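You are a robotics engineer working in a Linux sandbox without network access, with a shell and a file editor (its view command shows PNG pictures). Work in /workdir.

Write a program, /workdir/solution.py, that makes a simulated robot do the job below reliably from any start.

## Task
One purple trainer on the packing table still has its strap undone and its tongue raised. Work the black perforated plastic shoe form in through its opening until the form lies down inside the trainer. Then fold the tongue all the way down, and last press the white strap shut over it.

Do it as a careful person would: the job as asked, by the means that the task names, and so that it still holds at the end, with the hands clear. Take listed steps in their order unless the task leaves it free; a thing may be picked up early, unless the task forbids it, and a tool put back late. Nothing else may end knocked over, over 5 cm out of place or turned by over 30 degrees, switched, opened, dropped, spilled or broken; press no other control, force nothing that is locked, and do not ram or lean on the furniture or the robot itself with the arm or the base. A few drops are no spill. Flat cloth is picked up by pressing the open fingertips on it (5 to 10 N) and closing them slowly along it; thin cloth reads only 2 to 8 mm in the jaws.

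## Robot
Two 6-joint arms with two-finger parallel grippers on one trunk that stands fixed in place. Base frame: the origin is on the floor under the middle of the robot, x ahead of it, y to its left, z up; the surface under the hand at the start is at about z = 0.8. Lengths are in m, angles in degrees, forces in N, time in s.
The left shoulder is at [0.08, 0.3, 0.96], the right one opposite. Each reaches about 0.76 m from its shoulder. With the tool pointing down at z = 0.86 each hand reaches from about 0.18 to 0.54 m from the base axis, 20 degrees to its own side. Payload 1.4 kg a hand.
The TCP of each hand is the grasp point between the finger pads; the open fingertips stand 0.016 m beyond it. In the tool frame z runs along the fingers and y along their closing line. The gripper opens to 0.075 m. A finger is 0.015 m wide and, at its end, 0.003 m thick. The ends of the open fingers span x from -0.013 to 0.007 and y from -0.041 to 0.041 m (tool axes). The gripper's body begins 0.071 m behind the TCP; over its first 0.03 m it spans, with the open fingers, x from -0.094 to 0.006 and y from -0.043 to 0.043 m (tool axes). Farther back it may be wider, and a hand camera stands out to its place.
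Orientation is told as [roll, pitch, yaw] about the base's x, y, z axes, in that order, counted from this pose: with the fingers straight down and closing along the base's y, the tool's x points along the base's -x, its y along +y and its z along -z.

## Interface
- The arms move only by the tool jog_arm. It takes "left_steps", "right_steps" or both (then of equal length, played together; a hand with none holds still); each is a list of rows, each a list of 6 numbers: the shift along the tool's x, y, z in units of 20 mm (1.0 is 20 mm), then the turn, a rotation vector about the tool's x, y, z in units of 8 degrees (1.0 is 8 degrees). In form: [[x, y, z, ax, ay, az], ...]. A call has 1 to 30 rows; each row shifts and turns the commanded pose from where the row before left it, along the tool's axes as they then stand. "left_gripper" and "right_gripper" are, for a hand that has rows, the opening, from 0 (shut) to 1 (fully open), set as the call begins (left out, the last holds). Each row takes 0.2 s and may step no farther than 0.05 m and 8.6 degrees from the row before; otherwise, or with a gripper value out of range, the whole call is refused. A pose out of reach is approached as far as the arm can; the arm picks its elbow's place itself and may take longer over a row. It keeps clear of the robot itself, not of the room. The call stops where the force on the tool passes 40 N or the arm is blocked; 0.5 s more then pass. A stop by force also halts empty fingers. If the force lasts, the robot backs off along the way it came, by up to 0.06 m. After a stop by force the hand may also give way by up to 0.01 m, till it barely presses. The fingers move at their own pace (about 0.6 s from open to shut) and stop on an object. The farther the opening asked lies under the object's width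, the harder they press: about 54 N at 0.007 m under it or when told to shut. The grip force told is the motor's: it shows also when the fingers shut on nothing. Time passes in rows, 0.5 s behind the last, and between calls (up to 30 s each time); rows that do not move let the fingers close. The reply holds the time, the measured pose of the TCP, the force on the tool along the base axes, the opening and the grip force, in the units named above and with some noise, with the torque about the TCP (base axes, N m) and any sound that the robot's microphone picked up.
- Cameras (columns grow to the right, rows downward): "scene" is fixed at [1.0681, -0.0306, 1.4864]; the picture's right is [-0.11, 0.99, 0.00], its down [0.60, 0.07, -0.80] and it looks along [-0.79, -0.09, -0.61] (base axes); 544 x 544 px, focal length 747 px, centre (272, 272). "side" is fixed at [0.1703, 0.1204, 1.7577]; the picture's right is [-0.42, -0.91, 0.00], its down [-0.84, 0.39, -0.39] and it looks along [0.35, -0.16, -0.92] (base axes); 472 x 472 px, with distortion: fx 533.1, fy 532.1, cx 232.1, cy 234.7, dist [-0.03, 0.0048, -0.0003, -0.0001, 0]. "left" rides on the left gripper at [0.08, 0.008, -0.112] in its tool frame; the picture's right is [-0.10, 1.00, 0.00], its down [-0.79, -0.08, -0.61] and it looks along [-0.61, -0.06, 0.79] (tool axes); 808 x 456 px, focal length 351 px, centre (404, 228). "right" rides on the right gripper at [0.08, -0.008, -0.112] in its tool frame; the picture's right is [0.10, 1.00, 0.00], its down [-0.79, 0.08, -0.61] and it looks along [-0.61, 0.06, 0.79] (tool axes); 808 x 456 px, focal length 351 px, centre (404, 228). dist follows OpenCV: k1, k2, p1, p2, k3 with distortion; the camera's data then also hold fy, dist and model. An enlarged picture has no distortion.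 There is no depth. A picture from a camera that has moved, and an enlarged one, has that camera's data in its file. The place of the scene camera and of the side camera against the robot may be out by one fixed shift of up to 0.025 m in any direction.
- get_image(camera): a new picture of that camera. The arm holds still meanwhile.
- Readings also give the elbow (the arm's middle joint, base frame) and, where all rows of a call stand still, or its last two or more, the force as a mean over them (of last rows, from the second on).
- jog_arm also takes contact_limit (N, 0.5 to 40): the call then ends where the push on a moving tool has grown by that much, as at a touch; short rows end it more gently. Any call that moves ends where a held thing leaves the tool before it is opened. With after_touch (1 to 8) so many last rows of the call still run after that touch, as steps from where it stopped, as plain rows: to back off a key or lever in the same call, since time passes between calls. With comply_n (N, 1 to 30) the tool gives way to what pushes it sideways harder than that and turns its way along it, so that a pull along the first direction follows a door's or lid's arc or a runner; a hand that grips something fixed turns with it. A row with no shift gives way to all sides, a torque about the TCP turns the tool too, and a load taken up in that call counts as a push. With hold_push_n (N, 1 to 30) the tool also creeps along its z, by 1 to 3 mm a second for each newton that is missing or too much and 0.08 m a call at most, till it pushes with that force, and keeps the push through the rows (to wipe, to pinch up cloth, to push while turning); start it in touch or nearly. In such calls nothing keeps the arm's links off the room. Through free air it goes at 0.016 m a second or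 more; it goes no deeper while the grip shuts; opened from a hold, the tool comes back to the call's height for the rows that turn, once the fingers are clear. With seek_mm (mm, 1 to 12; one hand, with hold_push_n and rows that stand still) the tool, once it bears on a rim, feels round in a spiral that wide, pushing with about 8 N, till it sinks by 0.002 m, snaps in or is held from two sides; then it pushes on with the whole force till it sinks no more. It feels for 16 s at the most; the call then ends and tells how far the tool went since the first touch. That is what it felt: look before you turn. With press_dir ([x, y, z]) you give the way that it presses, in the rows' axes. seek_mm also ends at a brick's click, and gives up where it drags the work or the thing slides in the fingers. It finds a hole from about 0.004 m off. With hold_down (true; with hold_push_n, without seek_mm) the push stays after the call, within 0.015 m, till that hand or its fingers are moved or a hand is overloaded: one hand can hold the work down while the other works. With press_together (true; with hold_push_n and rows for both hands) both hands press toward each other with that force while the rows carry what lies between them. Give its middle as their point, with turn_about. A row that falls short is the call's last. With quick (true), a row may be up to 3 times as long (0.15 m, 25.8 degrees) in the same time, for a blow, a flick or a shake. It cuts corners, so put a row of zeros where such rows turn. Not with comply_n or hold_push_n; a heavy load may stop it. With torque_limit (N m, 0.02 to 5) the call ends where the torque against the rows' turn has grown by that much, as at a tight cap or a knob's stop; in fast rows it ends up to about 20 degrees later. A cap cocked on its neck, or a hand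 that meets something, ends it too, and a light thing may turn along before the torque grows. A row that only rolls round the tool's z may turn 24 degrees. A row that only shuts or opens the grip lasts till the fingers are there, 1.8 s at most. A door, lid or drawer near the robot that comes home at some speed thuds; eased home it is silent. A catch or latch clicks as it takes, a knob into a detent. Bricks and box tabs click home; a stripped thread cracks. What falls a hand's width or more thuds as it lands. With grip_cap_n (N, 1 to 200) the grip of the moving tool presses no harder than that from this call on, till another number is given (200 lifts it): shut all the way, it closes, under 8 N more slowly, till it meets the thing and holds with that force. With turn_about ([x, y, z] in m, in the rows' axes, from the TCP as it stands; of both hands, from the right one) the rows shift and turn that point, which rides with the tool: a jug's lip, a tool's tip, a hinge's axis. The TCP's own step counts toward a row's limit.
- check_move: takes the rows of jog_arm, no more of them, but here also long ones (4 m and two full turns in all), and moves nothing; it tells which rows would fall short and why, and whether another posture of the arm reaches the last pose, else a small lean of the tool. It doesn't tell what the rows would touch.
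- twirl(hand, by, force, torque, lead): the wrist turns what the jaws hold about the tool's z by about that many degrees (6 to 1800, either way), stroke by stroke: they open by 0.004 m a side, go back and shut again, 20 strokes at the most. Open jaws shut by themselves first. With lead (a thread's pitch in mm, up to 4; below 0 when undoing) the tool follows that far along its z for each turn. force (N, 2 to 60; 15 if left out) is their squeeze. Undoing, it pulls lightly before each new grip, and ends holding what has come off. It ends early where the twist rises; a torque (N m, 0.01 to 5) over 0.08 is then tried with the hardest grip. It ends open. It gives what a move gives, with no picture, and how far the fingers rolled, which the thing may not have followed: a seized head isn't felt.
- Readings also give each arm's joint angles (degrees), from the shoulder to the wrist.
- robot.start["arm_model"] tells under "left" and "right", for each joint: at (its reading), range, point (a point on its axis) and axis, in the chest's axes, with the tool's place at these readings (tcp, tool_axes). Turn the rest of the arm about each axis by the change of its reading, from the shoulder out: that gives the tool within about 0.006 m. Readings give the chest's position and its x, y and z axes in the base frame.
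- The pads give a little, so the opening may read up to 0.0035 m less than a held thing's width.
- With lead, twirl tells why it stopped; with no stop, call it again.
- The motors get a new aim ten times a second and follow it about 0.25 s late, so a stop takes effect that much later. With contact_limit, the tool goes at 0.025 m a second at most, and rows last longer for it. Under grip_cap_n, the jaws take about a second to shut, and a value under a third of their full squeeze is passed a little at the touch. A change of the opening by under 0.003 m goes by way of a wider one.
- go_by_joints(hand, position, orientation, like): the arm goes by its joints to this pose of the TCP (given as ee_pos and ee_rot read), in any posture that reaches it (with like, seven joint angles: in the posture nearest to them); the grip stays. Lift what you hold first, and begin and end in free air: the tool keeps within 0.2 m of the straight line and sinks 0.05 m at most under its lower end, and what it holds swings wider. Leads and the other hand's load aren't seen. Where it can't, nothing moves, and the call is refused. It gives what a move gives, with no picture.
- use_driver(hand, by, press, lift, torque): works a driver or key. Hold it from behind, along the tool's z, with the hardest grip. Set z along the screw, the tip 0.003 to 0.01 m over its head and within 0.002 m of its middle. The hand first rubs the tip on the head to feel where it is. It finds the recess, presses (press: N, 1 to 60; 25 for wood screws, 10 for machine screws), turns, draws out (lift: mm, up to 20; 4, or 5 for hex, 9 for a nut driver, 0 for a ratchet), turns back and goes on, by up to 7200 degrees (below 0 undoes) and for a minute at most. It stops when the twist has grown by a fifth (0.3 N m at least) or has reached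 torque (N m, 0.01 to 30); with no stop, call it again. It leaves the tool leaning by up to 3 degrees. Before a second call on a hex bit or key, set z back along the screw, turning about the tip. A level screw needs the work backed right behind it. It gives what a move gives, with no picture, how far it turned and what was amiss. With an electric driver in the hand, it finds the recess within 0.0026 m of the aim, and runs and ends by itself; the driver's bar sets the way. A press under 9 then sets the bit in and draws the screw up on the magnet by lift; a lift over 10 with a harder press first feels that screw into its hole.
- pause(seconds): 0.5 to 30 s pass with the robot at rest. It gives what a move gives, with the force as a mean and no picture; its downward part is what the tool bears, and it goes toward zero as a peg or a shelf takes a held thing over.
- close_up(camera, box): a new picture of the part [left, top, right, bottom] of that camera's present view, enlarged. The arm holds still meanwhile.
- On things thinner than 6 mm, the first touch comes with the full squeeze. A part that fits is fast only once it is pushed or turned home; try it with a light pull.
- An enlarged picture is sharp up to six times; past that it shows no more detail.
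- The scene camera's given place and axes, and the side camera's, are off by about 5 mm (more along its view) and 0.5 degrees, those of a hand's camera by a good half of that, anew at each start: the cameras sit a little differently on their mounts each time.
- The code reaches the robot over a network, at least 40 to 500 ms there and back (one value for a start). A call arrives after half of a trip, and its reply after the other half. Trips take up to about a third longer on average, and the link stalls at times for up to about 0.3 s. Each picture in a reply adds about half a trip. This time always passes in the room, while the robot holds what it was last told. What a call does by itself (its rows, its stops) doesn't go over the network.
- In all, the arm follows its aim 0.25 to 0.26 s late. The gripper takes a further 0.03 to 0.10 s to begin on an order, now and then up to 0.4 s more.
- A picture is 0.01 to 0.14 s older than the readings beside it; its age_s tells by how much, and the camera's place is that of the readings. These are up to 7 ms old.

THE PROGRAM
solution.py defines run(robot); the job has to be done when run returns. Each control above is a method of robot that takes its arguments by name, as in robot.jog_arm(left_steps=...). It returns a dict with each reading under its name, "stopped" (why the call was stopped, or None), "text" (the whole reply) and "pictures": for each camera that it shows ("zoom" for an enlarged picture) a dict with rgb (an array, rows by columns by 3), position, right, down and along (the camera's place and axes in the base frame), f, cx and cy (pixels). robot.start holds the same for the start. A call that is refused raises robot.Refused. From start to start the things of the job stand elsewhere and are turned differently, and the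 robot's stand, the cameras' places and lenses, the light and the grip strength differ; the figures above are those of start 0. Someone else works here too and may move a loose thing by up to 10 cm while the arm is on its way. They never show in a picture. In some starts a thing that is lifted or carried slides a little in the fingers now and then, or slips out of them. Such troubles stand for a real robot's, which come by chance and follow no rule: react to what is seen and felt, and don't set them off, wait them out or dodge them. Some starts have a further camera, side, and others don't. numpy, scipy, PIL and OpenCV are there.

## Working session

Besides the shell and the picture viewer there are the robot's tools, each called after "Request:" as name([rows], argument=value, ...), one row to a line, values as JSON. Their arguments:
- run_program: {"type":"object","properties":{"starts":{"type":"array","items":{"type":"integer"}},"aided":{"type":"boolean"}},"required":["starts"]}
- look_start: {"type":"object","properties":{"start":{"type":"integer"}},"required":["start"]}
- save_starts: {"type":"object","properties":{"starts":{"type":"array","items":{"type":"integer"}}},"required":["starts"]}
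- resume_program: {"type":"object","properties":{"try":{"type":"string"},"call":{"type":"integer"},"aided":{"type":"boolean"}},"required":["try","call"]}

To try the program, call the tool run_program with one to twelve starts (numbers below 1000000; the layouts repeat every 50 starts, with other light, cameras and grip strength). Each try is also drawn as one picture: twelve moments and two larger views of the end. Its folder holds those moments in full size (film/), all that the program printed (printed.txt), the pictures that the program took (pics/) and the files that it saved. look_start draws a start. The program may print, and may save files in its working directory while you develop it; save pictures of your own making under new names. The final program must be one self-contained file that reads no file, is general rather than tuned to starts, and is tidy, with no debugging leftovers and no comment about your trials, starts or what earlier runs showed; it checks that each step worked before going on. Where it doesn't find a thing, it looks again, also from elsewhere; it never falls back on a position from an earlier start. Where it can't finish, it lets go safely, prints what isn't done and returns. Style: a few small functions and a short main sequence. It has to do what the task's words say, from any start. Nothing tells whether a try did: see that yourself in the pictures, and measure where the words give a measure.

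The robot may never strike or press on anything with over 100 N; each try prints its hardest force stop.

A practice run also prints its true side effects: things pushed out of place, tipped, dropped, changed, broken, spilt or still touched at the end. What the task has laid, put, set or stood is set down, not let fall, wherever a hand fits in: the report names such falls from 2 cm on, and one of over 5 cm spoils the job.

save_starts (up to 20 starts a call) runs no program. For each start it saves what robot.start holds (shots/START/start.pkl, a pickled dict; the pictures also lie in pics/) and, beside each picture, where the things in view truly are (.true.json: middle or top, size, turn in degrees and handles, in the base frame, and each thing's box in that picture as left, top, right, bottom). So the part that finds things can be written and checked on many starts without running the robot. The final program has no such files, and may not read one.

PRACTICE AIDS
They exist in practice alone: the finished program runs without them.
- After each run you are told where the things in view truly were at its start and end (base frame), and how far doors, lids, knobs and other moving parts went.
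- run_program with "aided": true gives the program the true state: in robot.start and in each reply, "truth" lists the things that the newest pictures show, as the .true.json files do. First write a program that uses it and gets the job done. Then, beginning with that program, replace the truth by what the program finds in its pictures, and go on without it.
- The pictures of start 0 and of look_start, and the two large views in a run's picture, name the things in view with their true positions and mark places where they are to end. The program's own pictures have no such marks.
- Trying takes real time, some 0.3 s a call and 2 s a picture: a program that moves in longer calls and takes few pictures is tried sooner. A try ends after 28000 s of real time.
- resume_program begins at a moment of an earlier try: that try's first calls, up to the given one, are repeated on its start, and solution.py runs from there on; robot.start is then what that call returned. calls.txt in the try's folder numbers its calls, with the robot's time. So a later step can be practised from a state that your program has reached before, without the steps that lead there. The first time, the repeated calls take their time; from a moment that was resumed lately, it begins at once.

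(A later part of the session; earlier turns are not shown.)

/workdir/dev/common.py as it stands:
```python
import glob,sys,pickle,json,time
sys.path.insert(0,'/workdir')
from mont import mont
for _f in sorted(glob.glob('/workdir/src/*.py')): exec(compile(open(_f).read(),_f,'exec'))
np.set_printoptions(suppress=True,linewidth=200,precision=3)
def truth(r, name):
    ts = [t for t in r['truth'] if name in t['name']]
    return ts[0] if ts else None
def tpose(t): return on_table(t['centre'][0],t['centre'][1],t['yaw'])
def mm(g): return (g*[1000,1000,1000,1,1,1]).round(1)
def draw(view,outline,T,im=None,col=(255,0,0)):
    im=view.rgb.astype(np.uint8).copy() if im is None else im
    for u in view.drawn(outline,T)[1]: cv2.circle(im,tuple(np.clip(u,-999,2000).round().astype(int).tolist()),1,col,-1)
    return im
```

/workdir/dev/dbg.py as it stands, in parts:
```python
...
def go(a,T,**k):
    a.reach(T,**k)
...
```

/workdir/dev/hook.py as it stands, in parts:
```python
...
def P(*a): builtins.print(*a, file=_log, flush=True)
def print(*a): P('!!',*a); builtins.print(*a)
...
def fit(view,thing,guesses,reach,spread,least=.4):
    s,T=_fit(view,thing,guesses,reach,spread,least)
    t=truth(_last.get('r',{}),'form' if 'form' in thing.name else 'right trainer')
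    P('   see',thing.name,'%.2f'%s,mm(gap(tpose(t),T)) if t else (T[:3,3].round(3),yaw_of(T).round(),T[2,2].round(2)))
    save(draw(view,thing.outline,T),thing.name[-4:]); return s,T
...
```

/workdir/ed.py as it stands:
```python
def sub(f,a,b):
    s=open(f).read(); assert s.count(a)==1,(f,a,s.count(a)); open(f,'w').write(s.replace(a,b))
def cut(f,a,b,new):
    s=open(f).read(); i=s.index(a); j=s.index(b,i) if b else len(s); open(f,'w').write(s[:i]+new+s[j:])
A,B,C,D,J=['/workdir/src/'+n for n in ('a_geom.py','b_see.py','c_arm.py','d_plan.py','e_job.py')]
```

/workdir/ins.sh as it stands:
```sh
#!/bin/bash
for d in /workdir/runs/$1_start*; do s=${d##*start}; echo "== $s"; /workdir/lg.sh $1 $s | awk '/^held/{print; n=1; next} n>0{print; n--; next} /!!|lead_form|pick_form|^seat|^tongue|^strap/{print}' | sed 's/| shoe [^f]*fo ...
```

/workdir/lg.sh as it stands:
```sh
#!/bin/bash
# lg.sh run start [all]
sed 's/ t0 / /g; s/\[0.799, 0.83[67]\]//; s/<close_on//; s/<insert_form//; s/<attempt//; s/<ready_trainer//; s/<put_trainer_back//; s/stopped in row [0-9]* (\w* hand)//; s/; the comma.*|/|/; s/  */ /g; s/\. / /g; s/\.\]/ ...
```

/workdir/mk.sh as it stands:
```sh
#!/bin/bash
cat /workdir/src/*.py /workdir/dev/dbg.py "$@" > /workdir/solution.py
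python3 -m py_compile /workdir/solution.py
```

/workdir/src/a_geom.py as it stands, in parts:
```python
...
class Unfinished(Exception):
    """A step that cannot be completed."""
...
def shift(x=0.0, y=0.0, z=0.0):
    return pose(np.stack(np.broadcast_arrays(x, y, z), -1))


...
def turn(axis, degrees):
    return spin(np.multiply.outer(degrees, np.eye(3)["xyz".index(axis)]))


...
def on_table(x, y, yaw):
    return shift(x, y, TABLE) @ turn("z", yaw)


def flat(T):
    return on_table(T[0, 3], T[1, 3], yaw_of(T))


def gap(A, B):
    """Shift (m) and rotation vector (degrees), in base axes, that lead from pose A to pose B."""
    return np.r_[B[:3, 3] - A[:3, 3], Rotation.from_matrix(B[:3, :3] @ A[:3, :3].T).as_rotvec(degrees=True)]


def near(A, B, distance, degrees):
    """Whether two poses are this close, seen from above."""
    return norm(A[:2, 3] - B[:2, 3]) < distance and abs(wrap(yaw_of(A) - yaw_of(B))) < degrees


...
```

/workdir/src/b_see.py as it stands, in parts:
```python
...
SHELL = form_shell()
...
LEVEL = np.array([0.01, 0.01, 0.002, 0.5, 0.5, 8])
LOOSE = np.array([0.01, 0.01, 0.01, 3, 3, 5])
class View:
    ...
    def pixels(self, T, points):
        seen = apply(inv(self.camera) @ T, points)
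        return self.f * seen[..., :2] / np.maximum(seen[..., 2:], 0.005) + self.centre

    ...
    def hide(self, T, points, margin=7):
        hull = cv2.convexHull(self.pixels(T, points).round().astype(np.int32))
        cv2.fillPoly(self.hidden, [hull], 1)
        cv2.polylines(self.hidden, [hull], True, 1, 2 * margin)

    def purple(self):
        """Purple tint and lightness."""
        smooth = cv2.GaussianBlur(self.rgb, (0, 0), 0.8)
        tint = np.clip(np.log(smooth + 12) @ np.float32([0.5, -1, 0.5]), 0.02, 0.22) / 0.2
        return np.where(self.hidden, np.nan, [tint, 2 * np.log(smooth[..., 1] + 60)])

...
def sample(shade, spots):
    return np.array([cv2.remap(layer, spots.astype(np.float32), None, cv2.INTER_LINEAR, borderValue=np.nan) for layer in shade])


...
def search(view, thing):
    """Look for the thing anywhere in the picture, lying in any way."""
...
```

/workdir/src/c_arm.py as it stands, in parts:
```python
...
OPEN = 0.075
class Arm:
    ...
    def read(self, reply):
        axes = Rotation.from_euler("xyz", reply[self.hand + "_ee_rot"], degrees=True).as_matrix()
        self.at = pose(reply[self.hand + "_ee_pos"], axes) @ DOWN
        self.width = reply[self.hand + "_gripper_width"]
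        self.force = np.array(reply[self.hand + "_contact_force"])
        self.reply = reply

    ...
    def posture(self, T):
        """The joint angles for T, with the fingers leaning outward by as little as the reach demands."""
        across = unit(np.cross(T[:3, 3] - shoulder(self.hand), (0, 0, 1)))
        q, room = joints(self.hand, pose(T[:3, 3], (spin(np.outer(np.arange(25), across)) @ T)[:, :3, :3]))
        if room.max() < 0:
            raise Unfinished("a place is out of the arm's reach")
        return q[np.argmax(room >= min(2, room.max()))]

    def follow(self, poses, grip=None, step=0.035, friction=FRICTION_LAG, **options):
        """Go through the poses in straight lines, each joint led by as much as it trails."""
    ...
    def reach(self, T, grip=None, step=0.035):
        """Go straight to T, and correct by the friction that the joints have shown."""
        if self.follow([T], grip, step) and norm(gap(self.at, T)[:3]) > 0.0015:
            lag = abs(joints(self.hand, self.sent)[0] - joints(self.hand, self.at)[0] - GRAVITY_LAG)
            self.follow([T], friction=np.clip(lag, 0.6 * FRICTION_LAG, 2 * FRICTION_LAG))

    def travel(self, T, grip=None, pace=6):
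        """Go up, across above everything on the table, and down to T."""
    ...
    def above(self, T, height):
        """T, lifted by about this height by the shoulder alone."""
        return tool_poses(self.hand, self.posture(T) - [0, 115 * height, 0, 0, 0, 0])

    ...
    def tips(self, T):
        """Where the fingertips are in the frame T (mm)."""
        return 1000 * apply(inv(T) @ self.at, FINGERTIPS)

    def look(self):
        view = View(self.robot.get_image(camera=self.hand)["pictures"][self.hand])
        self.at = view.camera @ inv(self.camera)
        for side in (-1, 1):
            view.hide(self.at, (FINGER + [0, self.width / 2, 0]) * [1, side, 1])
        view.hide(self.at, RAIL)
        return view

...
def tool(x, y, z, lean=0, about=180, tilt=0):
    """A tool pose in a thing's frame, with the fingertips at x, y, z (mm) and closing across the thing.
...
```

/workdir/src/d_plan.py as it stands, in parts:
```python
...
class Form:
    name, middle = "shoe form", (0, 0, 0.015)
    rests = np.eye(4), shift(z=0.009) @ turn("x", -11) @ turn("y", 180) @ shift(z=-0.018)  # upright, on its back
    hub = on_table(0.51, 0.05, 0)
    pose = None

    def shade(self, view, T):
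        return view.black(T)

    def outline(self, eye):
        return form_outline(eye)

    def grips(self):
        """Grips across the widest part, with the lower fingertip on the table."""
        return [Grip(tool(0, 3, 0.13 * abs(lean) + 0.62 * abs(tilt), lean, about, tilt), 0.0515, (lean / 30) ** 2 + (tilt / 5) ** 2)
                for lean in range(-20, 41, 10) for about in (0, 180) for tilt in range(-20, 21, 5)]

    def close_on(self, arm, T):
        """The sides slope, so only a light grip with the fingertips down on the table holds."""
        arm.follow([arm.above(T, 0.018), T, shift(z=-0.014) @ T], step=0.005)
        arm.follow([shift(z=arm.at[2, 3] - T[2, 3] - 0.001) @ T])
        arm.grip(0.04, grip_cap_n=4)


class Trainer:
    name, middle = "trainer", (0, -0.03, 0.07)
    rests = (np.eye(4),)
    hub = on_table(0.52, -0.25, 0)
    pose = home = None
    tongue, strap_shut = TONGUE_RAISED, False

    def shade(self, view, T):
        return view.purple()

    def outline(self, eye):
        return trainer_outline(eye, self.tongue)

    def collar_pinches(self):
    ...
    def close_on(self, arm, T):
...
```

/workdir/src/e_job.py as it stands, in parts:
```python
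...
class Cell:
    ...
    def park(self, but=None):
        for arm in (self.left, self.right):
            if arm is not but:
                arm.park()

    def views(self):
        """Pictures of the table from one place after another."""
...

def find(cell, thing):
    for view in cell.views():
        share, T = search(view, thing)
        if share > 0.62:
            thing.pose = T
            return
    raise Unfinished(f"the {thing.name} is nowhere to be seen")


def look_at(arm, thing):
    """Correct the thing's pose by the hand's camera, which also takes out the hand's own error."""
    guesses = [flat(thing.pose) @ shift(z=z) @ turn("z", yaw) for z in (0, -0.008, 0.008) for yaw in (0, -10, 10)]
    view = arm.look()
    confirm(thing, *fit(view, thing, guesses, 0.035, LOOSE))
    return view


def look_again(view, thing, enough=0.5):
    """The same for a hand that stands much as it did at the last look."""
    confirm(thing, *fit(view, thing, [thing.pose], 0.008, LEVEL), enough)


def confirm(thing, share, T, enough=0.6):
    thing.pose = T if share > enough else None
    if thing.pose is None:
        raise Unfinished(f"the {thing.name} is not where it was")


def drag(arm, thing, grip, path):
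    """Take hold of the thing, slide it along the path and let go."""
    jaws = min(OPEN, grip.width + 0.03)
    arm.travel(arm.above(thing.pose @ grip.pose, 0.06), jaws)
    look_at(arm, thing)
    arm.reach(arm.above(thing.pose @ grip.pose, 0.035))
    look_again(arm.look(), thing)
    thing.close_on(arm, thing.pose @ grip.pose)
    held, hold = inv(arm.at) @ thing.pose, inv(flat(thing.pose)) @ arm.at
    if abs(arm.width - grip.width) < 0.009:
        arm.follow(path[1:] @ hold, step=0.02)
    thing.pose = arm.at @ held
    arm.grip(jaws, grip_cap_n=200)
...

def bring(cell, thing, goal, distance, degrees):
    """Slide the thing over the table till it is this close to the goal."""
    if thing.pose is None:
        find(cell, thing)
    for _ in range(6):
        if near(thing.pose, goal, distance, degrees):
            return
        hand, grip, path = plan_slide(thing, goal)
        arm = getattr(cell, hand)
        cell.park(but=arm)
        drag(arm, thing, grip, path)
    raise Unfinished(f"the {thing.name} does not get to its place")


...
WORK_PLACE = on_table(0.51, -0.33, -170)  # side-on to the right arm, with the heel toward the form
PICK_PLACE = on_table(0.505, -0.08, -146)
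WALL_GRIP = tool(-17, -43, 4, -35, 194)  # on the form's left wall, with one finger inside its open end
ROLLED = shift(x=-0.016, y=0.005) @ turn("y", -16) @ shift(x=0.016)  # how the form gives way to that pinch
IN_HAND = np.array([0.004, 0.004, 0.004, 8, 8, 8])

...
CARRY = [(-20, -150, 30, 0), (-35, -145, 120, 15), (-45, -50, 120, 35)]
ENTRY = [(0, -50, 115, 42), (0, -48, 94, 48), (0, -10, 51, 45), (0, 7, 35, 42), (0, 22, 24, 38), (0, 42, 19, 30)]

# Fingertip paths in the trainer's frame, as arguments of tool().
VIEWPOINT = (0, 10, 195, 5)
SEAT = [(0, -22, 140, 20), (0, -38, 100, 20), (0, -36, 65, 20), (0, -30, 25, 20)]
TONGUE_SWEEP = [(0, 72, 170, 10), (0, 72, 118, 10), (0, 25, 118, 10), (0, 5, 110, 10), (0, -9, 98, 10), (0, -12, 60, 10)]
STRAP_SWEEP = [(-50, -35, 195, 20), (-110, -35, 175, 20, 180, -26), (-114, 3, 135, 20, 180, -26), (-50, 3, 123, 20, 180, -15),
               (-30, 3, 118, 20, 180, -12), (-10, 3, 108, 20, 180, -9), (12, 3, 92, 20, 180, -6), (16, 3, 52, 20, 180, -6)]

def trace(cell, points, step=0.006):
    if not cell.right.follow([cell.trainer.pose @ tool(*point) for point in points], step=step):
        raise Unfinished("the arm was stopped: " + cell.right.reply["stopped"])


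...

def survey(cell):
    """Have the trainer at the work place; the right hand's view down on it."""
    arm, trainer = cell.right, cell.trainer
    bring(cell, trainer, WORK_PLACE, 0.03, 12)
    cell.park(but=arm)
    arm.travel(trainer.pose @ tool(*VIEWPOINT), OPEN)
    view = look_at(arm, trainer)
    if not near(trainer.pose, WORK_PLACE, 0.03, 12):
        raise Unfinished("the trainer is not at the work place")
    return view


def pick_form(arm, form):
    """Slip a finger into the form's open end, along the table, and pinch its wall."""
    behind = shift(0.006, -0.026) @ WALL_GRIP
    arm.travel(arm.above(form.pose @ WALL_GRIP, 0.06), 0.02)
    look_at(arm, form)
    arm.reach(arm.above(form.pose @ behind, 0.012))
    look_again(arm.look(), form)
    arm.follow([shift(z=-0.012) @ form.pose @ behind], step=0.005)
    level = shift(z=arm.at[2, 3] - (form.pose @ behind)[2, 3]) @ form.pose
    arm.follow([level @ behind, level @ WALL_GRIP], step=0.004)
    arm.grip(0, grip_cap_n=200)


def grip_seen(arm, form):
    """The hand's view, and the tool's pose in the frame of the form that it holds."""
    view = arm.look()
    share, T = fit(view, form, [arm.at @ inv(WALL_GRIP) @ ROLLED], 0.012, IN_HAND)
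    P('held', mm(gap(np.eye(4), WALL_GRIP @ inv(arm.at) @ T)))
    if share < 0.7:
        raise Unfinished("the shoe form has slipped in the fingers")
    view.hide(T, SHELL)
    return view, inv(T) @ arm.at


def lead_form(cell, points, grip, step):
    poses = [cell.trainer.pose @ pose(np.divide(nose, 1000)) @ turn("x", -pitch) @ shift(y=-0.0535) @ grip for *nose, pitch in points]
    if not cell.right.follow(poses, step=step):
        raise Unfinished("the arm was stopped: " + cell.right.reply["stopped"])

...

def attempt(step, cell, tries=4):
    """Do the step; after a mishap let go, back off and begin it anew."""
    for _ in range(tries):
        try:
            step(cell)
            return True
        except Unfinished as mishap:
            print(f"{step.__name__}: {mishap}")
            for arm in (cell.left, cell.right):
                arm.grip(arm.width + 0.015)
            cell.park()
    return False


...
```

View /workdir/pics/a.png

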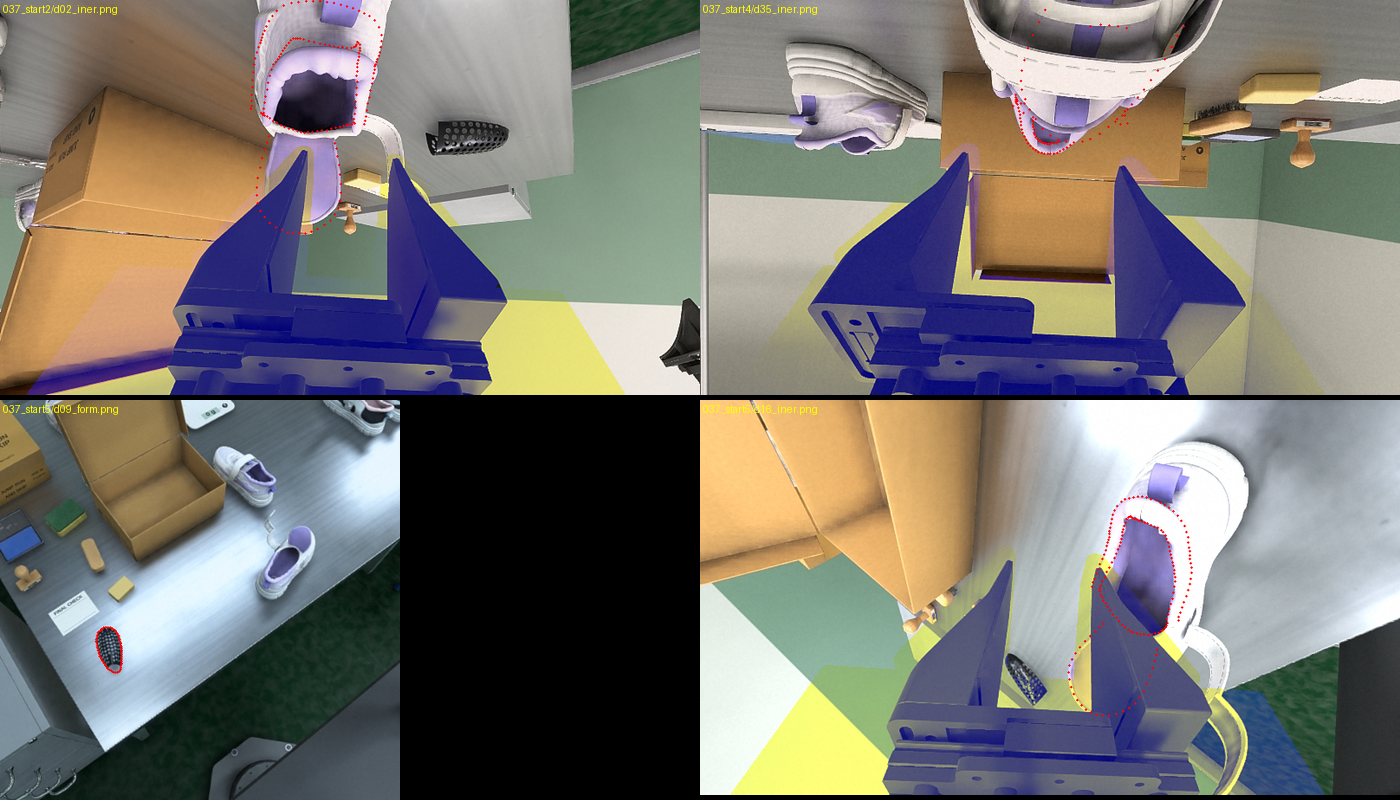

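```bash
cd /workdir && mkdir -p old/src3 && cp src/*.py old/src3/ && cat > e_.py <<'E'
from ed import *
cut(J,'def find(cell, thing):','def bring(','''def find(cell, thing):
    for view in cell.views():
        share, T = search(view, thing)
        if share > 0.7:
            thing.pose = flat(T)
            return
    raise Unfinished(f"the {thing.name} is nowhere to be seen")


def look_at(arm, thing):
    """Correct the thing's pose by the hand's camera, which also takes out the hand's own error."""
    guesses = [flat(thing.pose) @ shift(z=z) @ turn("z", yaw) @ rest
               for z in (0, -0.008, 0.008) for yaw in (0, -10, 10) for rest in thing.rests]
    view = arm.look()
    share, T = fit(view, thing, guesses, 0.035, LOOSE)
    if share < thing.share:
        thing.pose = None
        raise Unfinished(f"the {thing.name} is not where it was")
    thing.overturned = bool(T[2, 2] < 0)
    thing.pose = T @ inv(thing.rests[thing.overturned])
    return view


def refine(view, thing):
    """Take a small correction from a closer view, if the thing shows well in it."""
    rest = thing.rests[thing.overturned]
    share, T = fit(view, thing, [thing.pose @ rest], 0.008, LEVEL)
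    if share > thing.share + 0.1:
        thing.pose = T @ inv(rest)


def hover(arm, thing, grip, jaws):
    """Go to above the place of a grip, upright enough for the camera to see the thing from above."""
    T = thing.pose @ grip
    lean = np.degrees(np.arcsin(-T[2, 0]))
    arm.travel(arm.above(T @ turn("y", -max(lean - 15, 0)), 0.075), jaws)
    look_at(arm, thing)


def drag(arm, thing, grip, path):
    """Take hold of the thing, slide it along the path and let go."""
    jaws = min(OPEN, grip.width + 0.03)
    hover(arm, thing, grip.pose, jaws)
    arm.follow([arm.above(thing.pose @ grip.pose, 0.06)])
    arm.reach(arm.above(thing.pose @ grip.pose, 0.035))
    refine(arm.look(), thing)
    try:
        thing.close_on(arm, thing.pose @ grip.pose)
        if abs(arm.width - grip.width) > 0.009:
            raise Unfinished(f"the fingers have missed the {thing.name}")
        hold = inv(flat(thing.pose)) @ arm.at
        arm.follow(path[1:] @ hold, step=0.02)
        thing.pose = flat(arm.at @ inv(hold))
    finally:
        arm.grip(jaws, grip_cap_n=200)
        arm.follow([arm.above(arm.at, 0.05)], step=0.01)


''')
cut(J,'def trace(','def survey(','''def trace(cell, points, step=0.006, grip=None):
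    return cell.right.follow([cell.trainer.pose @ tool(*point) for point in points], grip, step)


def press(cell, points, width):
    """Sweep the fingertips through the points and lift them off; the height (mm) at which they met resistance."""
    cell.right.grip(width, grip_cap_n=200)
    if not (trace(cell, points[:1], 0.02) and trace(cell, points[1:])):
        raise Unfinished("the arm was stopped on its way")
    height = cell.right.tips(cell.trainer.pose)[2]
    x, y, _, *leans = points[-1]
    trace(cell, [(x, y, 135, *leans)], 0.012, width + 0.004)
    return height


''')
cut(J,'def survey(','def attempt(','''def survey(cell):
    """Have the trainer at the work place; the right hand's view down on it."""
    arm, trainer = cell.right, cell.trainer
    bring(cell, trainer, WORK_PLACE, 0.03, 12)
    cell.park(but=arm)
    arm.travel(trainer.pose @ tool(*VIEWPOINT))
    arm.grip(OPEN)
    view = look_at(arm, trainer)
    if not near(trainer.pose, WORK_PLACE, 0.035, 15):
        raise Unfinished("the trainer is not at the work place")
    return view


def pick_form(arm, form):
    """Slip a finger into the form's open end, along the table, and pinch its wall."""
    arm.reach(arm.above(form.pose @ BEHIND_WALL, 0.012))
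    refine(arm.look(), form)
    arm.follow([shift(z=-0.012) @ form.pose @ BEHIND_WALL], step=0.005)
    level = shift(z=arm.at[2, 3] - (form.pose @ BEHIND_WALL)[2, 3]) @ form.pose
    arm.follow([level @ BEHIND_WALL, level @ WALL_GRIP], step=0.004)
    arm.grip(0, grip_cap_n=200)


def lead_form(cell, points, grip, step):
    poses = [pose(np.divide(nose, 1000)) @ turn("x", -pitch) @ shift(y=-0.0535) for *nose, pitch in points]
    return cell.right.follow(cell.trainer.pose @ poses @ grip, step=step)


def carry_form(cell):
    """Lift the form to beside the opening and see how it sits in the fingers; the tool's pose in its frame."""
    arm, form = cell.right, cell.form
    if not lead_form(cell, CARRY, HELD, 0.015) and "left the tool" in arm.reply["stopped"]:
        form.pose = None
        raise Unfinished("the shoe form has slipped out of the fingers")
    view = arm.look()
    share, T = fit(view, form, [arm.at @ inv(HELD)], 0.012, IN_HAND)
    if share < form.share or norm(gap(T, arm.at @ inv(HELD))[3:]) > 12:
        lead_form(cell, CARRY[::-1], HELD, 0.015)
        arm.follow([shift(z=0.003) @ form.pose @ WALL_GRIP], step=0.006)
        arm.grip(0.02)
        arm.follow([form.pose @ BEHIND_WALL], step=0.006)
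        raise Unfinished("the shoe form does not sit right in the fingers")
    view.hide(T, SHELL)
    refine(view, cell.trainer)
    return inv(T) @ arm.at


def fetch_form(cell):
    """Take the form from the table and lead it into the opening, nose first."""
    arm, form = cell.right, cell.form
    bring(cell, form, PICK_PLACE, 0.025, 8)
    cell.park(but=arm)
    hover(arm, form, WALL_GRIP, 0.02)
    if not near(form.pose, PICK_PLACE, 0.035, 15):
        raise Unfinished("the shoe form is not at its place")
    pick_form(arm, form)
    grip = carry_form(cell)
    form.pose = None
    lead_form(cell, ENTRY, grip, 0.005)
    arm.grip(0.01)
    lead_form(cell, WITHDRAWAL, grip, 0.004)


def insert_form(cell):
    survey(cell)
    fetch_form(cell)
    P('seat', press(cell, SEAT, 0.016))


def fold_tongue(cell):
    survey(cell)
    P('tongue', press(cell, TONGUE_SWEEP, 0.02))
    cell.trainer.tongue = 0


def press_strap(cell):
    survey(cell)
    P('strap', press(cell, STRAP_SWEEP, 0))
    cell.trainer.strap_shut = True
    survey(cell)


def put_trainer_back(cell):
    if cell.trainer.home is not None:
        bring(cell, cell.trainer, cell.trainer.home, 0.033, 15)


''')
sub(J,'''            for arm in (cell.left, cell.right):
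                arm.grip(arm.width + 0.015)
            cell.park()
''','')
sub(J,'tries=4','tries=6')
sub(J,'''ROLLED = shift(x=-0.016, y=0.005) @ turn("y", -16) @ shift(x=0.016)  # how the form gives way to that pinch
''','''BEHIND_WALL = shift(0.006, -0.026) @ WALL_GRIP
HELD = shift(x=-0.016) @ turn("y", 16) @ shift(0.016, -0.005) @ WALL_GRIP  # the form rolls a little in that pinch
''')
sub(J,'''(0, 42, 19, 30)]
''','''(0, 42, 19, 30)]
WITHDRAWAL = [(0, 22, 34, 36), (0, 5, 70, 45)]
''')
sub(D,'''    hub = on_table(0.51, 0.05, 0)
    pose = None
''','''    hub, share = on_table(0.51, 0.05, 0), 0.7
    pose, overturned = None, False
''')
sub(D,'''    hub = on_table(0.52, -0.25, 0)
    pose = home = None
''','''    hub, share = on_table(0.52, -0.25, 0), 0.5
    pose, home, overturned = None, None, False
''')
sub(C,'np.arange(25)','np.arange(50)')
open(B,'a').write('''def patch(view, T, centre):
    """Tint and lightness of a small level patch of a thing (mm)."""
    spots = np.add([*product((-3, 0, 3), (-5, 0, 5), [0])], centre) / 1000
    return np.median(sample(view.purple(), view.pixels(T, spots)[None]), (1, 2))


''')
open('dev/hook.py','a').write('''
_survey=survey
def survey(cell):
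    v=_survey(cell); P('   patches',*[patch(v,cell.trainer.pose,c).round(2) for c in ((0,-30,52),(0,-15,50),(14,-18,88),(0,3,90),(0,-104,100),(0,85,42))]); return v
''')
E
python3 e_.py; cat > /tmp/t.py <<'E'
exec(open('dev/common.py').read())
T=tool(0,0,0,40,0); l=np.degrees(np.arcsin(-T[2,0])); print(l, np.degrees(np.arcsin(-(T@turn('y',-25))[2,0])))
E
python3 /tmp/t.py; ./mk.sh dev/hook.py
```

```text
40.00000000000001 65.00000000000003
```

```bash
cd /workdir && sed -i 's/turn("y", -max(lean - 15, 0))/turn("y", max(lean - 15, 0))/' src/e_job.py && ./mk.sh dev/hook.py && cat > brief.sh <<'E'
#!/bin/bash
# brief.sh run : one compact block per start
for d in /workdir/runs/$1_start*; do s=${d##*start}; echo "== $s: $(/workdir/lg.sh $1 $s | awk '
/^ see/{printf "%s%s ", substr($2,1,1), $3}
/grip<drag \[/{match($0,/w[0-9]+/); printf "%s%s ", toupper($2), substr($0,RSTART+1,RLENGTH-1)}
/grip<pick_form/{printf "PICK "}
/^(seat|tongue|strap) /{printf "%s=%d ", $1,$2}
/left the tool/{printf "SLIP "}
/^!!/{sub(/^!! [a-z_]*: /,""); printf "<%s> ", $0}')"; /workdir/lg.sh $1 $s | grep 'shoe' | tail -1 | cut -d'|' -f2; done
E
chmod +x brief.sh
```

```text
(no output)
```

Request:
run_program(starts=[4,2,19,5,17,18], aided=true)

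```text
start 4: the program ran to its end; ended at 359 s after 179 calls; force stops 0; side effects: none; picture: runs/038_start4/film.png
truly, at the start (base frame, m): small shoe form middle [0.606, 0.163, 0.818], turned 63.0 degrees; small purple right trainer middle [0.644, -0.12, 0.852], turned 89.0 degrees; shoe tongue middle [0.611, -0.118, 0.903], turned to 75.0 degrees (shut 0.0, open 75.0); hook-and-loop strap middle [0.64, -0.179, 0.882], turned to 88.0 degrees (shut 0.0, open 88.0); strap end middle [0.639, -0.2, 0.936], turned to 70.4 degrees (shut 0.0, open 70.0); inner side of the collar middle [0.677, -0.148, 0.871], turned to -0.0 degrees (shut 0.0, open 28.0); outer side of the collar middle [0.678, -0.092, 0.871], turned to -0.0 degrees (shut 0.0, open 28.0); check card middle [0.78, 0.14, 0.8], turned -88.0 degrees; outer side of the collar middle [0.815, -0.429, 0.871], turned to -0.0 degrees (shut 0.0, open 28.0)
truly, at the end (base frame, m): small shoe form middle [0.633, -0.121, 0.84], turned 85.0 degrees; small purple right trainer middle [0.64, -0.122, 0.852], turned 89.0 degrees; shoe tongue middle [0.644, -0.121, 0.879], turned to -0.0 degrees (shut 0.0, open 75.0); hook-and-loop strap middle [0.637, -0.139, 0.883], turned to -0.0 degrees (shut 0.0, open 88.0)
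truly, parts that move: shoe tongue turns from 0 (shut) to 75 (open) degrees: 75 at the start, -0 to 75 on the way, -0 at the end; hook-and-loop strap turns from 0 (shut) to 88 (open) degrees: 88 at the start, -0 to 88 on the way, -0 at the end; strap end turns from 0 (shut) to 70 (open) degrees: 70.4 at the start, 70.4 to 70.4 on the way, 70.4 at the end; inner side of the collar turns from 0 (shut) to 28 (open) degrees: -0 at the start, -0 to -0 on the way, -0 at the end; outer side of the collar turns from 0 (shut) to 28 (open) degrees: -0 at the start, -0 to -0 on the way, -0 at the end; outer side of the collar turns from 0 (shut) to 28 (open) degrees: -0 at the start, -0 to -0 on the way, -0 at the end; shoe tongue turns from 0 (shut) to 75 (open) degrees: 75 at the start, 75 to 75 on the way, 75 at the end; hook-and-loop strap turns from 0 (shut) to 88 (open) degrees: 88 at the start, 88 to 88 on the way, 88 at the end
fold_tongue: a place is out of the arm's reach

start 2: the program ran to its end; ended at 378 s after 158 calls; force stops 0; side effects: none; picture: runs/038_start2/film.png
truly, at the start (base frame, m): small shoe form middle [0.509, 0.006, 0.818], turned 39.0 degrees; small purple right trainer middle [0.563, -0.23, 0.852], turned -50.0 degrees; shoe tongue middle [0.589, -0.209, 0.903], turned to 75.0 degrees (shut 0.0, open 75.0); hook-and-loop strap middle [0.527, -0.182, 0.882], turned to 88.0 degrees (shut 0.0, open 88.0); inner side of the collar middle [0.52, -0.23, 0.871], turned to -0.0 degrees (shut 0.0, open 28.0); outer side of the collar middle [0.556, -0.273, 0.871], turned to -0.0 degrees (shut 0.0, open 28.0); strap end middle [0.514, -0.167, 0.936], turned to 70.4 degrees (shut 0.0, open 70.0); check card middle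 [0.73, 0.19, 0.8], turned -88.0 degrees; outer side of the collar middle [0.765, -0.379, 0.871], turned to -0.0 degrees (shut 0.0, open 28.0); inner side of the collar middle [0.77, -0.435, 0.871], turned to -0.0 degrees (shut 0.0, open 28.0); crepe rubber block middle [0.71, 0.06, 0.81], turned -78.0 degrees; strap end middle [0.802, -0.373, 0.869], turned to -0.0 degrees (shut 0.0, open 70.0); shoe tongue middle [0.797, -0.405, 0.879], turned to -0.0 degrees (shut 0.0, open 75.0); small purple left trainer middle [0.801, -0.405, 0.852], turned -86.0 degrees; top drawer middle [0.662, 0.58, 0.661], slid to 0.0 (shut 0.0, open 0.415)
truly, at the end (base frame, m): small shoe form middle [0.548, -0.235, 0.84], turned -54.0 degrees; small purple right trainer middle [0.545, -0.235, 0.852], turned -51.0 degrees; shoe tongue middle [0.542, -0.238, 0.879], turned to 1.0 degrees (shut 0.0, open 75.0); hook-and-loop strap middle [0.536, -0.22, 0.883], turned to -0.0 degrees (shut 0.0, open 88.0); inner side of the collar middle [0.501, -0.235, 0.871], turned to -0.0 degrees (shut 0.0, open 28.0); outer side of the collar middle [0.538, -0.279, 0.871], turned to -0.0 degrees (shut 0.0, open 28.0); strap end middle [0.568, -0.258, 0.869], turned to -0.0 degrees (shut 0.0, open 70.0)
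truly, parts that move: shoe tongue turns from 0 (shut) to 75 (open) degrees: 75 at the start, 75 to 75 on the way, 75 at the end; hook-and-loop strap turns from 0 (shut) to 88 (open) degrees: 88 at the start, -0 to 88 on the way, -0 at the end; inner side of the collar turns from 0 (shut) to 28 (open) degrees: -0 at the start, -0 to -0 on the way, -0 at the end; outer side of the collar turns from 0 (shut) to 28 (open) degrees: -0 at the start, -0 to -0 on the way, -0 at the end; strap end turns from 0 (shut) to 70 (open) degrees: 70.4 at the start, 70.4 to 70.4 on the way, 70.4 at the end; outer side of the collar turns from 0 (shut) to 28 (open) degrees: -0 at the start, -0 to -0 on the way, -0 at the end; inner side of the collar turns from 0 (shut) to 28 (open) degrees: -0 at the start, -0 to -0 on the way, -0 at the end; strap end turns from 0 (shut) to 70 (open) degrees: -0 at the start, -0 to -0 on the way, -0 at the end
insert_form: the shoe form does not sit right in the fingers
insert_form: the shoe form is not at its place

start 19: the program ran to its end; ended at 297 s after 131 calls; force stops 0; side effects: none; picture: runs/038_start19/film.png
truly, at the start (base frame, m): small shoe form middle [0.549, 0.218, 0.818], turned 103.0 degrees; small purple right trainer middle [0.555, -0.058, 0.852], turned 127.0 degrees; shoe tongue middle [0.528, -0.077, 0.903], turned to 75.0 degrees (shut 0.0, open 75.0); hook-and-loop strap middle [0.589, -0.107, 0.882], turned to 88.0 degrees (shut 0.0, open 88.0); strap end middle [0.601, -0.123, 0.936], turned to 70.4 degrees (shut 0.0, open 70.0); inner side of the collar middle [0.599, -0.059, 0.871], turned to -0.0 degrees (shut 0.0, open 28.0); outer side of the collar middle [0.564, -0.014, 0.871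], turned to -0.0 degrees (shut 0.0, open 28.0); check card middle [0.73, 0.24, 0.8], turned -88.0 degrees; crepe rubber block middle [0.71, 0.11, 0.81], turned -78.0 degrees
truly, at the end (base frame, m): small shoe form middle [0.552, -0.063, 0.84], turned 130.0 degrees; small purple right trainer middle [0.557, -0.063, 0.852], turned 127.0 degrees; shoe tongue middle [0.56, -0.06, 0.879], turned to -0.0 degrees (shut 0.0, open 75.0); hook-and-loop strap middle [0.565, -0.079, 0.883], turned to -0.0 degrees (shut 0.0, open 88.0)
truly, parts that move: shoe tongue turns from 0 (shut) to 75 (open) degrees: 75 at the start, -0 to 75 on the way, -0 at the end; hook-and-loop strap turns from 0 (shut) to 88 (open) degrees: 88 at the start, -0 to 88 on the way, -0 at the end; strap end turns from 0 (shut) to 70 (open) degrees: 70.4 at the start, 70.4 to 70.4 on the way, 70.4 at the end; inner side of the collar turns from 0 (shut) to 28 (open) degrees: -0 at the start, -0 to -0 on the way, -0 at the end; outer side of the collar turns from 0 (shut) to 28 (open) degrees: -0 at the start, -0 to 11.6 on the way, -0 at the end; shoe box lid turns from 0 (shut) to 125 (open) degrees: 108 at the start, 108 to 108 on the way, 108 at the end; outer side of the collar turns from 0 (shut) to 28 (open) degrees: -0 at the start, -0 to 9.1 on the way, -0 at the end; outer side of the collar turns from 0 (shut) to 28 (open) degrees: -0 at the start, -0 to -0 on the way, -0 at the end

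start 5: the program ran to its end; ended at 292 s after 141 calls; force stops 0; side effects: none; picture: runs/038_start5/film.png
truly, at the start (base frame, m): small shoe form middle [0.6, 0.164, 0.818], turned -109.0 degrees; small purple right trainer middle [0.643, -0.197, 0.852], turned 16.0 degrees; shoe tongue middle [0.635, -0.165, 0.903], turned to 75.0 degrees (shut 0.0, open 75.0); hook-and-loop strap middle [0.585, -0.211, 0.882], turned to 88.0 degrees (shut 0.0, open 88.0); strap end middle [0.566, -0.216, 0.936], turned to 70.4 degrees (shut 0.0, open 70.0); inner side of the collar middle [0.627, -0.237, 0.871], turned to -0.0 degrees (shut 0.0, open 28.0); outer side of the collar middle [0.681, -0.221, 0.871], turned to -0.0 degrees (shut 0.0, open 28.0); check card middle [0.73, 0.19, 0.8], turned -88.0 degrees; outer side of the collar middle [0.765, -0.379, 0.871], turned to -0.0 degrees (shut 0.0, open 28.0); inner side of the collar middle [0.77, -0.435, 0.871], turned to -0.0 degrees (shut 0.0, open 28.0); crepe rubber block middle [0.71, 0.06, 0.81], turned -78.0 degrees; strap end middle [0.802, -0.373, 0.869], turned to -0.0 degrees (shut 0.0, open 70.0); shoe tongue middle [0.797, -0.405, 0.879], turned to -0.0 degrees (shut 0.0, open 75.0); small purple left trainer middle [0.801, -0.405, 0.852], turned -86.0 degrees; hook-and-loop strap middle [0.805, -0.422, 0.883], turned to -0.0 degrees (shut 0.0, open 88.0)
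truly, at the end (base frame, m): small shoe form middle [0.652, -0.206, 0.84], turned 9.0 degrees; small purple right trainer middle [0.65, -0.207, 0.852], turned 14.0 degrees; shoe tongue middle [0.652, -0.211, 0.88], turned to 1.7 degrees (shut 0.0, open 75.0); hook-and-loop strap middle [0.633, -0.209, 0.883], turned to -0.0 degrees (shut 0.0, open 88.0)
truly, parts that move: shoe tongue turns from 0 (shut) to 75 (open) degrees: 75 at the start, 75 to 75 on the way, 75 at the end; hook-and-loop strap turns from 0 (shut) to 88 (open) degrees: 88 at the start, 88 to 88 on the way, 88 at the end; strap end turns from 0 (shut) to 70 (open) degrees: 70.4 at the start, 70.4 to 70.4 on the way, 70.4 at the end; inner side of the collar turns from 0 (shut) to 28 (open) degrees: -0 at the start, -0 to -0 on the way, -0 at the end; outer side of the collar turns from 0 (shut) to 28 (open) degrees: -0 at the start, -0 to -0 on the way, -0 at the end; outer side of the collar turns from 0 (shut) to 28 (open) degrees: -0 at the start, -0 to -0 on the way, -0 at the end; inner side of the collar turns from 0 (shut) to 28 (open) degrees: -0 at the start, -0 to -0 on the way, -0 at the end; strap end turns from 0 (shut) to 70 (open) degrees: -0 at the start, -0 to -0 on the way, -0 at the end
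put_trainer_back: a finger came down on the trainer

start 17: the program ran to its end; ended at 300 s after 117 calls; force stops 0; side effects: none; picture: runs/038_start17/film.png
truly, at the start (base frame, m): small shoe form middle [0.477, 0.036, 0.818], turned -75.0 degrees; small purple right trainer middle [0.586, -0.142, 0.852], turned 119.0 degrees; shoe tongue middle [0.557, -0.157, 0.903], turned to 75.0 degrees (shut 0.0, open 75.0); hook-and-loop strap middle [0.613, -0.195, 0.882], turned to 88.0 degrees (shut 0.0, open 88.0); strap end middle [0.622, -0.213, 0.936], turned to 70.4 degrees (shut 0.0, open 70.0); inner side of the collar middle [0.629, -0.15, 0.871], turned to -0.0 degrees (shut 0.0, open 28.0); outer side of the collar middle [0.602, -0.1, 0.871], turned to -0.0 degrees (shut 0.0, open 28.0); check card middle [0.73, 0.19, 0.8], turned -88.0 degrees; outer side of the collar middle [0.765, -0.379, 0.871], turned to -0.0 degrees (shut 0.0, open 28.0); crepe rubber block middle [0.71, 0.06, 0.81], turned -78.0 degrees; small purple left trainer middle [0.801, -0.405, 0.852], turned -86.0 degrees; top drawer middle [0.662, 0.58, 0.661], slid to 0.0 (shut 0.0, open 0.415)
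truly, at the end (base frame, m): small shoe form middle [0.576, -0.15, 0.839], turned 105.0 degrees; small purple right trainer middle [0.588, -0.147, 0.852], turned 118.0 degrees; shoe tongue middle [0.592, -0.145, 0.879], turned to -0.0 degrees (shut 0.0, open 75.0); hook-and-loop strap middle [0.594, -0.164, 0.883], turned to -0.0 degrees (shut 0.0, open 88.0)
truly, parts that move: shoe tongue turns from 0 (shut) to 75 (open) degrees: 75 at the start, -0 to 75 on the way, -0 at the end; hook-and-loop strap turns from 0 (shut) to 88 (open) degrees: 88 at the start, -0 to 88 on the way, -0 at the end; strap end turns from 0 (shut) to 70 (open) degrees: 70.4 at the start, -0 to 70.4 on the way, -0 at the end; inner side of the collar turns from 0 (shut) to 28 (open) degrees: -0 at the start, -0 to 9.7 on the way, -0 at the end; outer side of the collar turns from 0 (shut) to 28 (open) degrees: -0 at the start, -0 to -0 on the way, -0 at the end; outer side of the collar turns from 0 (shut) to 28 (open) degrees: -0 at the start, -0 to -0 on the way, -0 at the end; top drawer slides from 0 (shut) to 415 (open) mm: 0 at the start, 0 to 0 on the way, 0 at the end; shoe box lid turns from 0 (shut) to 125 (open) degrees: 108 at the start, 108 to 108 on the way, 108 at the end

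start 18: the program ran to its end; ended at 250 s after 117 calls; force stops 0; side effects: none; picture: runs/038_start18/film.png
truly, at the start (base frame, m): small shoe form middle [0.505, 0.146, 0.818], turned 133.0 degrees; small purple right trainer middle [0.539, -0.231, 0.852], turned 69.0 degrees; shoe tongue middle [0.508, -0.219, 0.903], turned to 75.0 degrees (shut 0.0, open 75.0); hook-and-loop strap middle [0.515, -0.286, 0.882], turned to 88.0 degrees (shut 0.0, open 88.0); strap end middle [0.507, -0.305, 0.936], turned to 70.4 degrees (shut 0.0, open 70.0); inner side of the collar middle [0.56, -0.269, 0.871], turned to -0.0 degrees (shut 0.0, open 28.0); outer side of the collar middle [0.58, -0.216, 0.871], turned to -0.0 degrees (shut 0.0, open 28.0); check card middle [0.68, 0.14, 0.8], turned -88.0 degrees; outer side of the collar middle [0.715, -0.429, 0.871], turned to -0.0 degrees (shut 0.0, open 28.0); inner side of the collar middle [0.72, -0.485, 0.871], turned to -0.0 degrees (shut 0.0, open 28.0); strap end middle [0.752, -0.423, 0.869], turned to -0.0 degrees (shut 0.0, open 70.0); shoe tongue middle [0.747, -0.455, 0.879], turned to -0.0 degrees (shut 0.0, open 75.0); small purple left trainer middle [0.751, -0.455, 0.852], turned -86.0 degrees; top drawer middle [0.612, 0.53, 0.661], slid to 0.0 (shut 0.0, open 0.415); crepe rubber block middle [0.66, 0.01, 0.81], turned -78.0 degrees; shoe box middle [0.81, -0.21, 0.855], turned -180.0 degrees
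truly, at the end (base frame, m): small shoe form middle [0.54, -0.238, 0.84], turned 68.0 degrees; small purple right trainer middle [0.537, -0.239, 0.852], turned 68.0 degrees; shoe tongue middle [0.541, -0.24, 0.879], turned to -0.0 degrees (shut 0.0, open 75.0); hook-and-loop strap middle [0.528, -0.254, 0.883], turned to -0.0 degrees (shut 0.0, open 88.0); inner side of the collar middle [0.558, -0.277, 0.871], turned to -0.0 degrees (shut 0.0, open 28.0); strap end middle [0.546, -0.208, 0.869], turned to -0.0 degrees (shut 0.0, open 70.0); outer side of the collar middle [0.579, -0.224, 0.871], turned to -0.0 degrees (shut 0.0, open 28.0)
truly, parts that move: shoe tongue turns from 0 (shut) to 75 (open) degrees: 75 at the start, 75 to 75 on the way, 75 at the end; hook-and-loop strap turns from 0 (shut) to 88 (open) degrees: 88 at the start, -0 to 88 on the way, -0 at the end; strap end turns from 0 (shut) to 70 (open) degrees: 70.4 at the start, 70.4 to 70.4 on the way, 70.4 at the end; inner side of the collar turns from 0 (shut) to 28 (open) degrees: -0 at the start, -0 to -0 on the way, -0 at the end; outer side of the collar turns from 0 (shut) to 28 (open) degrees: -0 at the start, -0 to -0 on the way, -0 at the end; outer side of the collar turns from 0 (shut) to 28 (open) degrees: -0 at the start, -0 to -0 on the way, -0 at the end; inner side of the collar turns from 0 (shut) to 28 (open) degrees: -0 at the start, -0 to -0 on the way, -0 at the end; strap end turns from 0 (shut) to 70 (open) degrees: -0 at the start, -0 to -0 on the way, -0 at the end
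```

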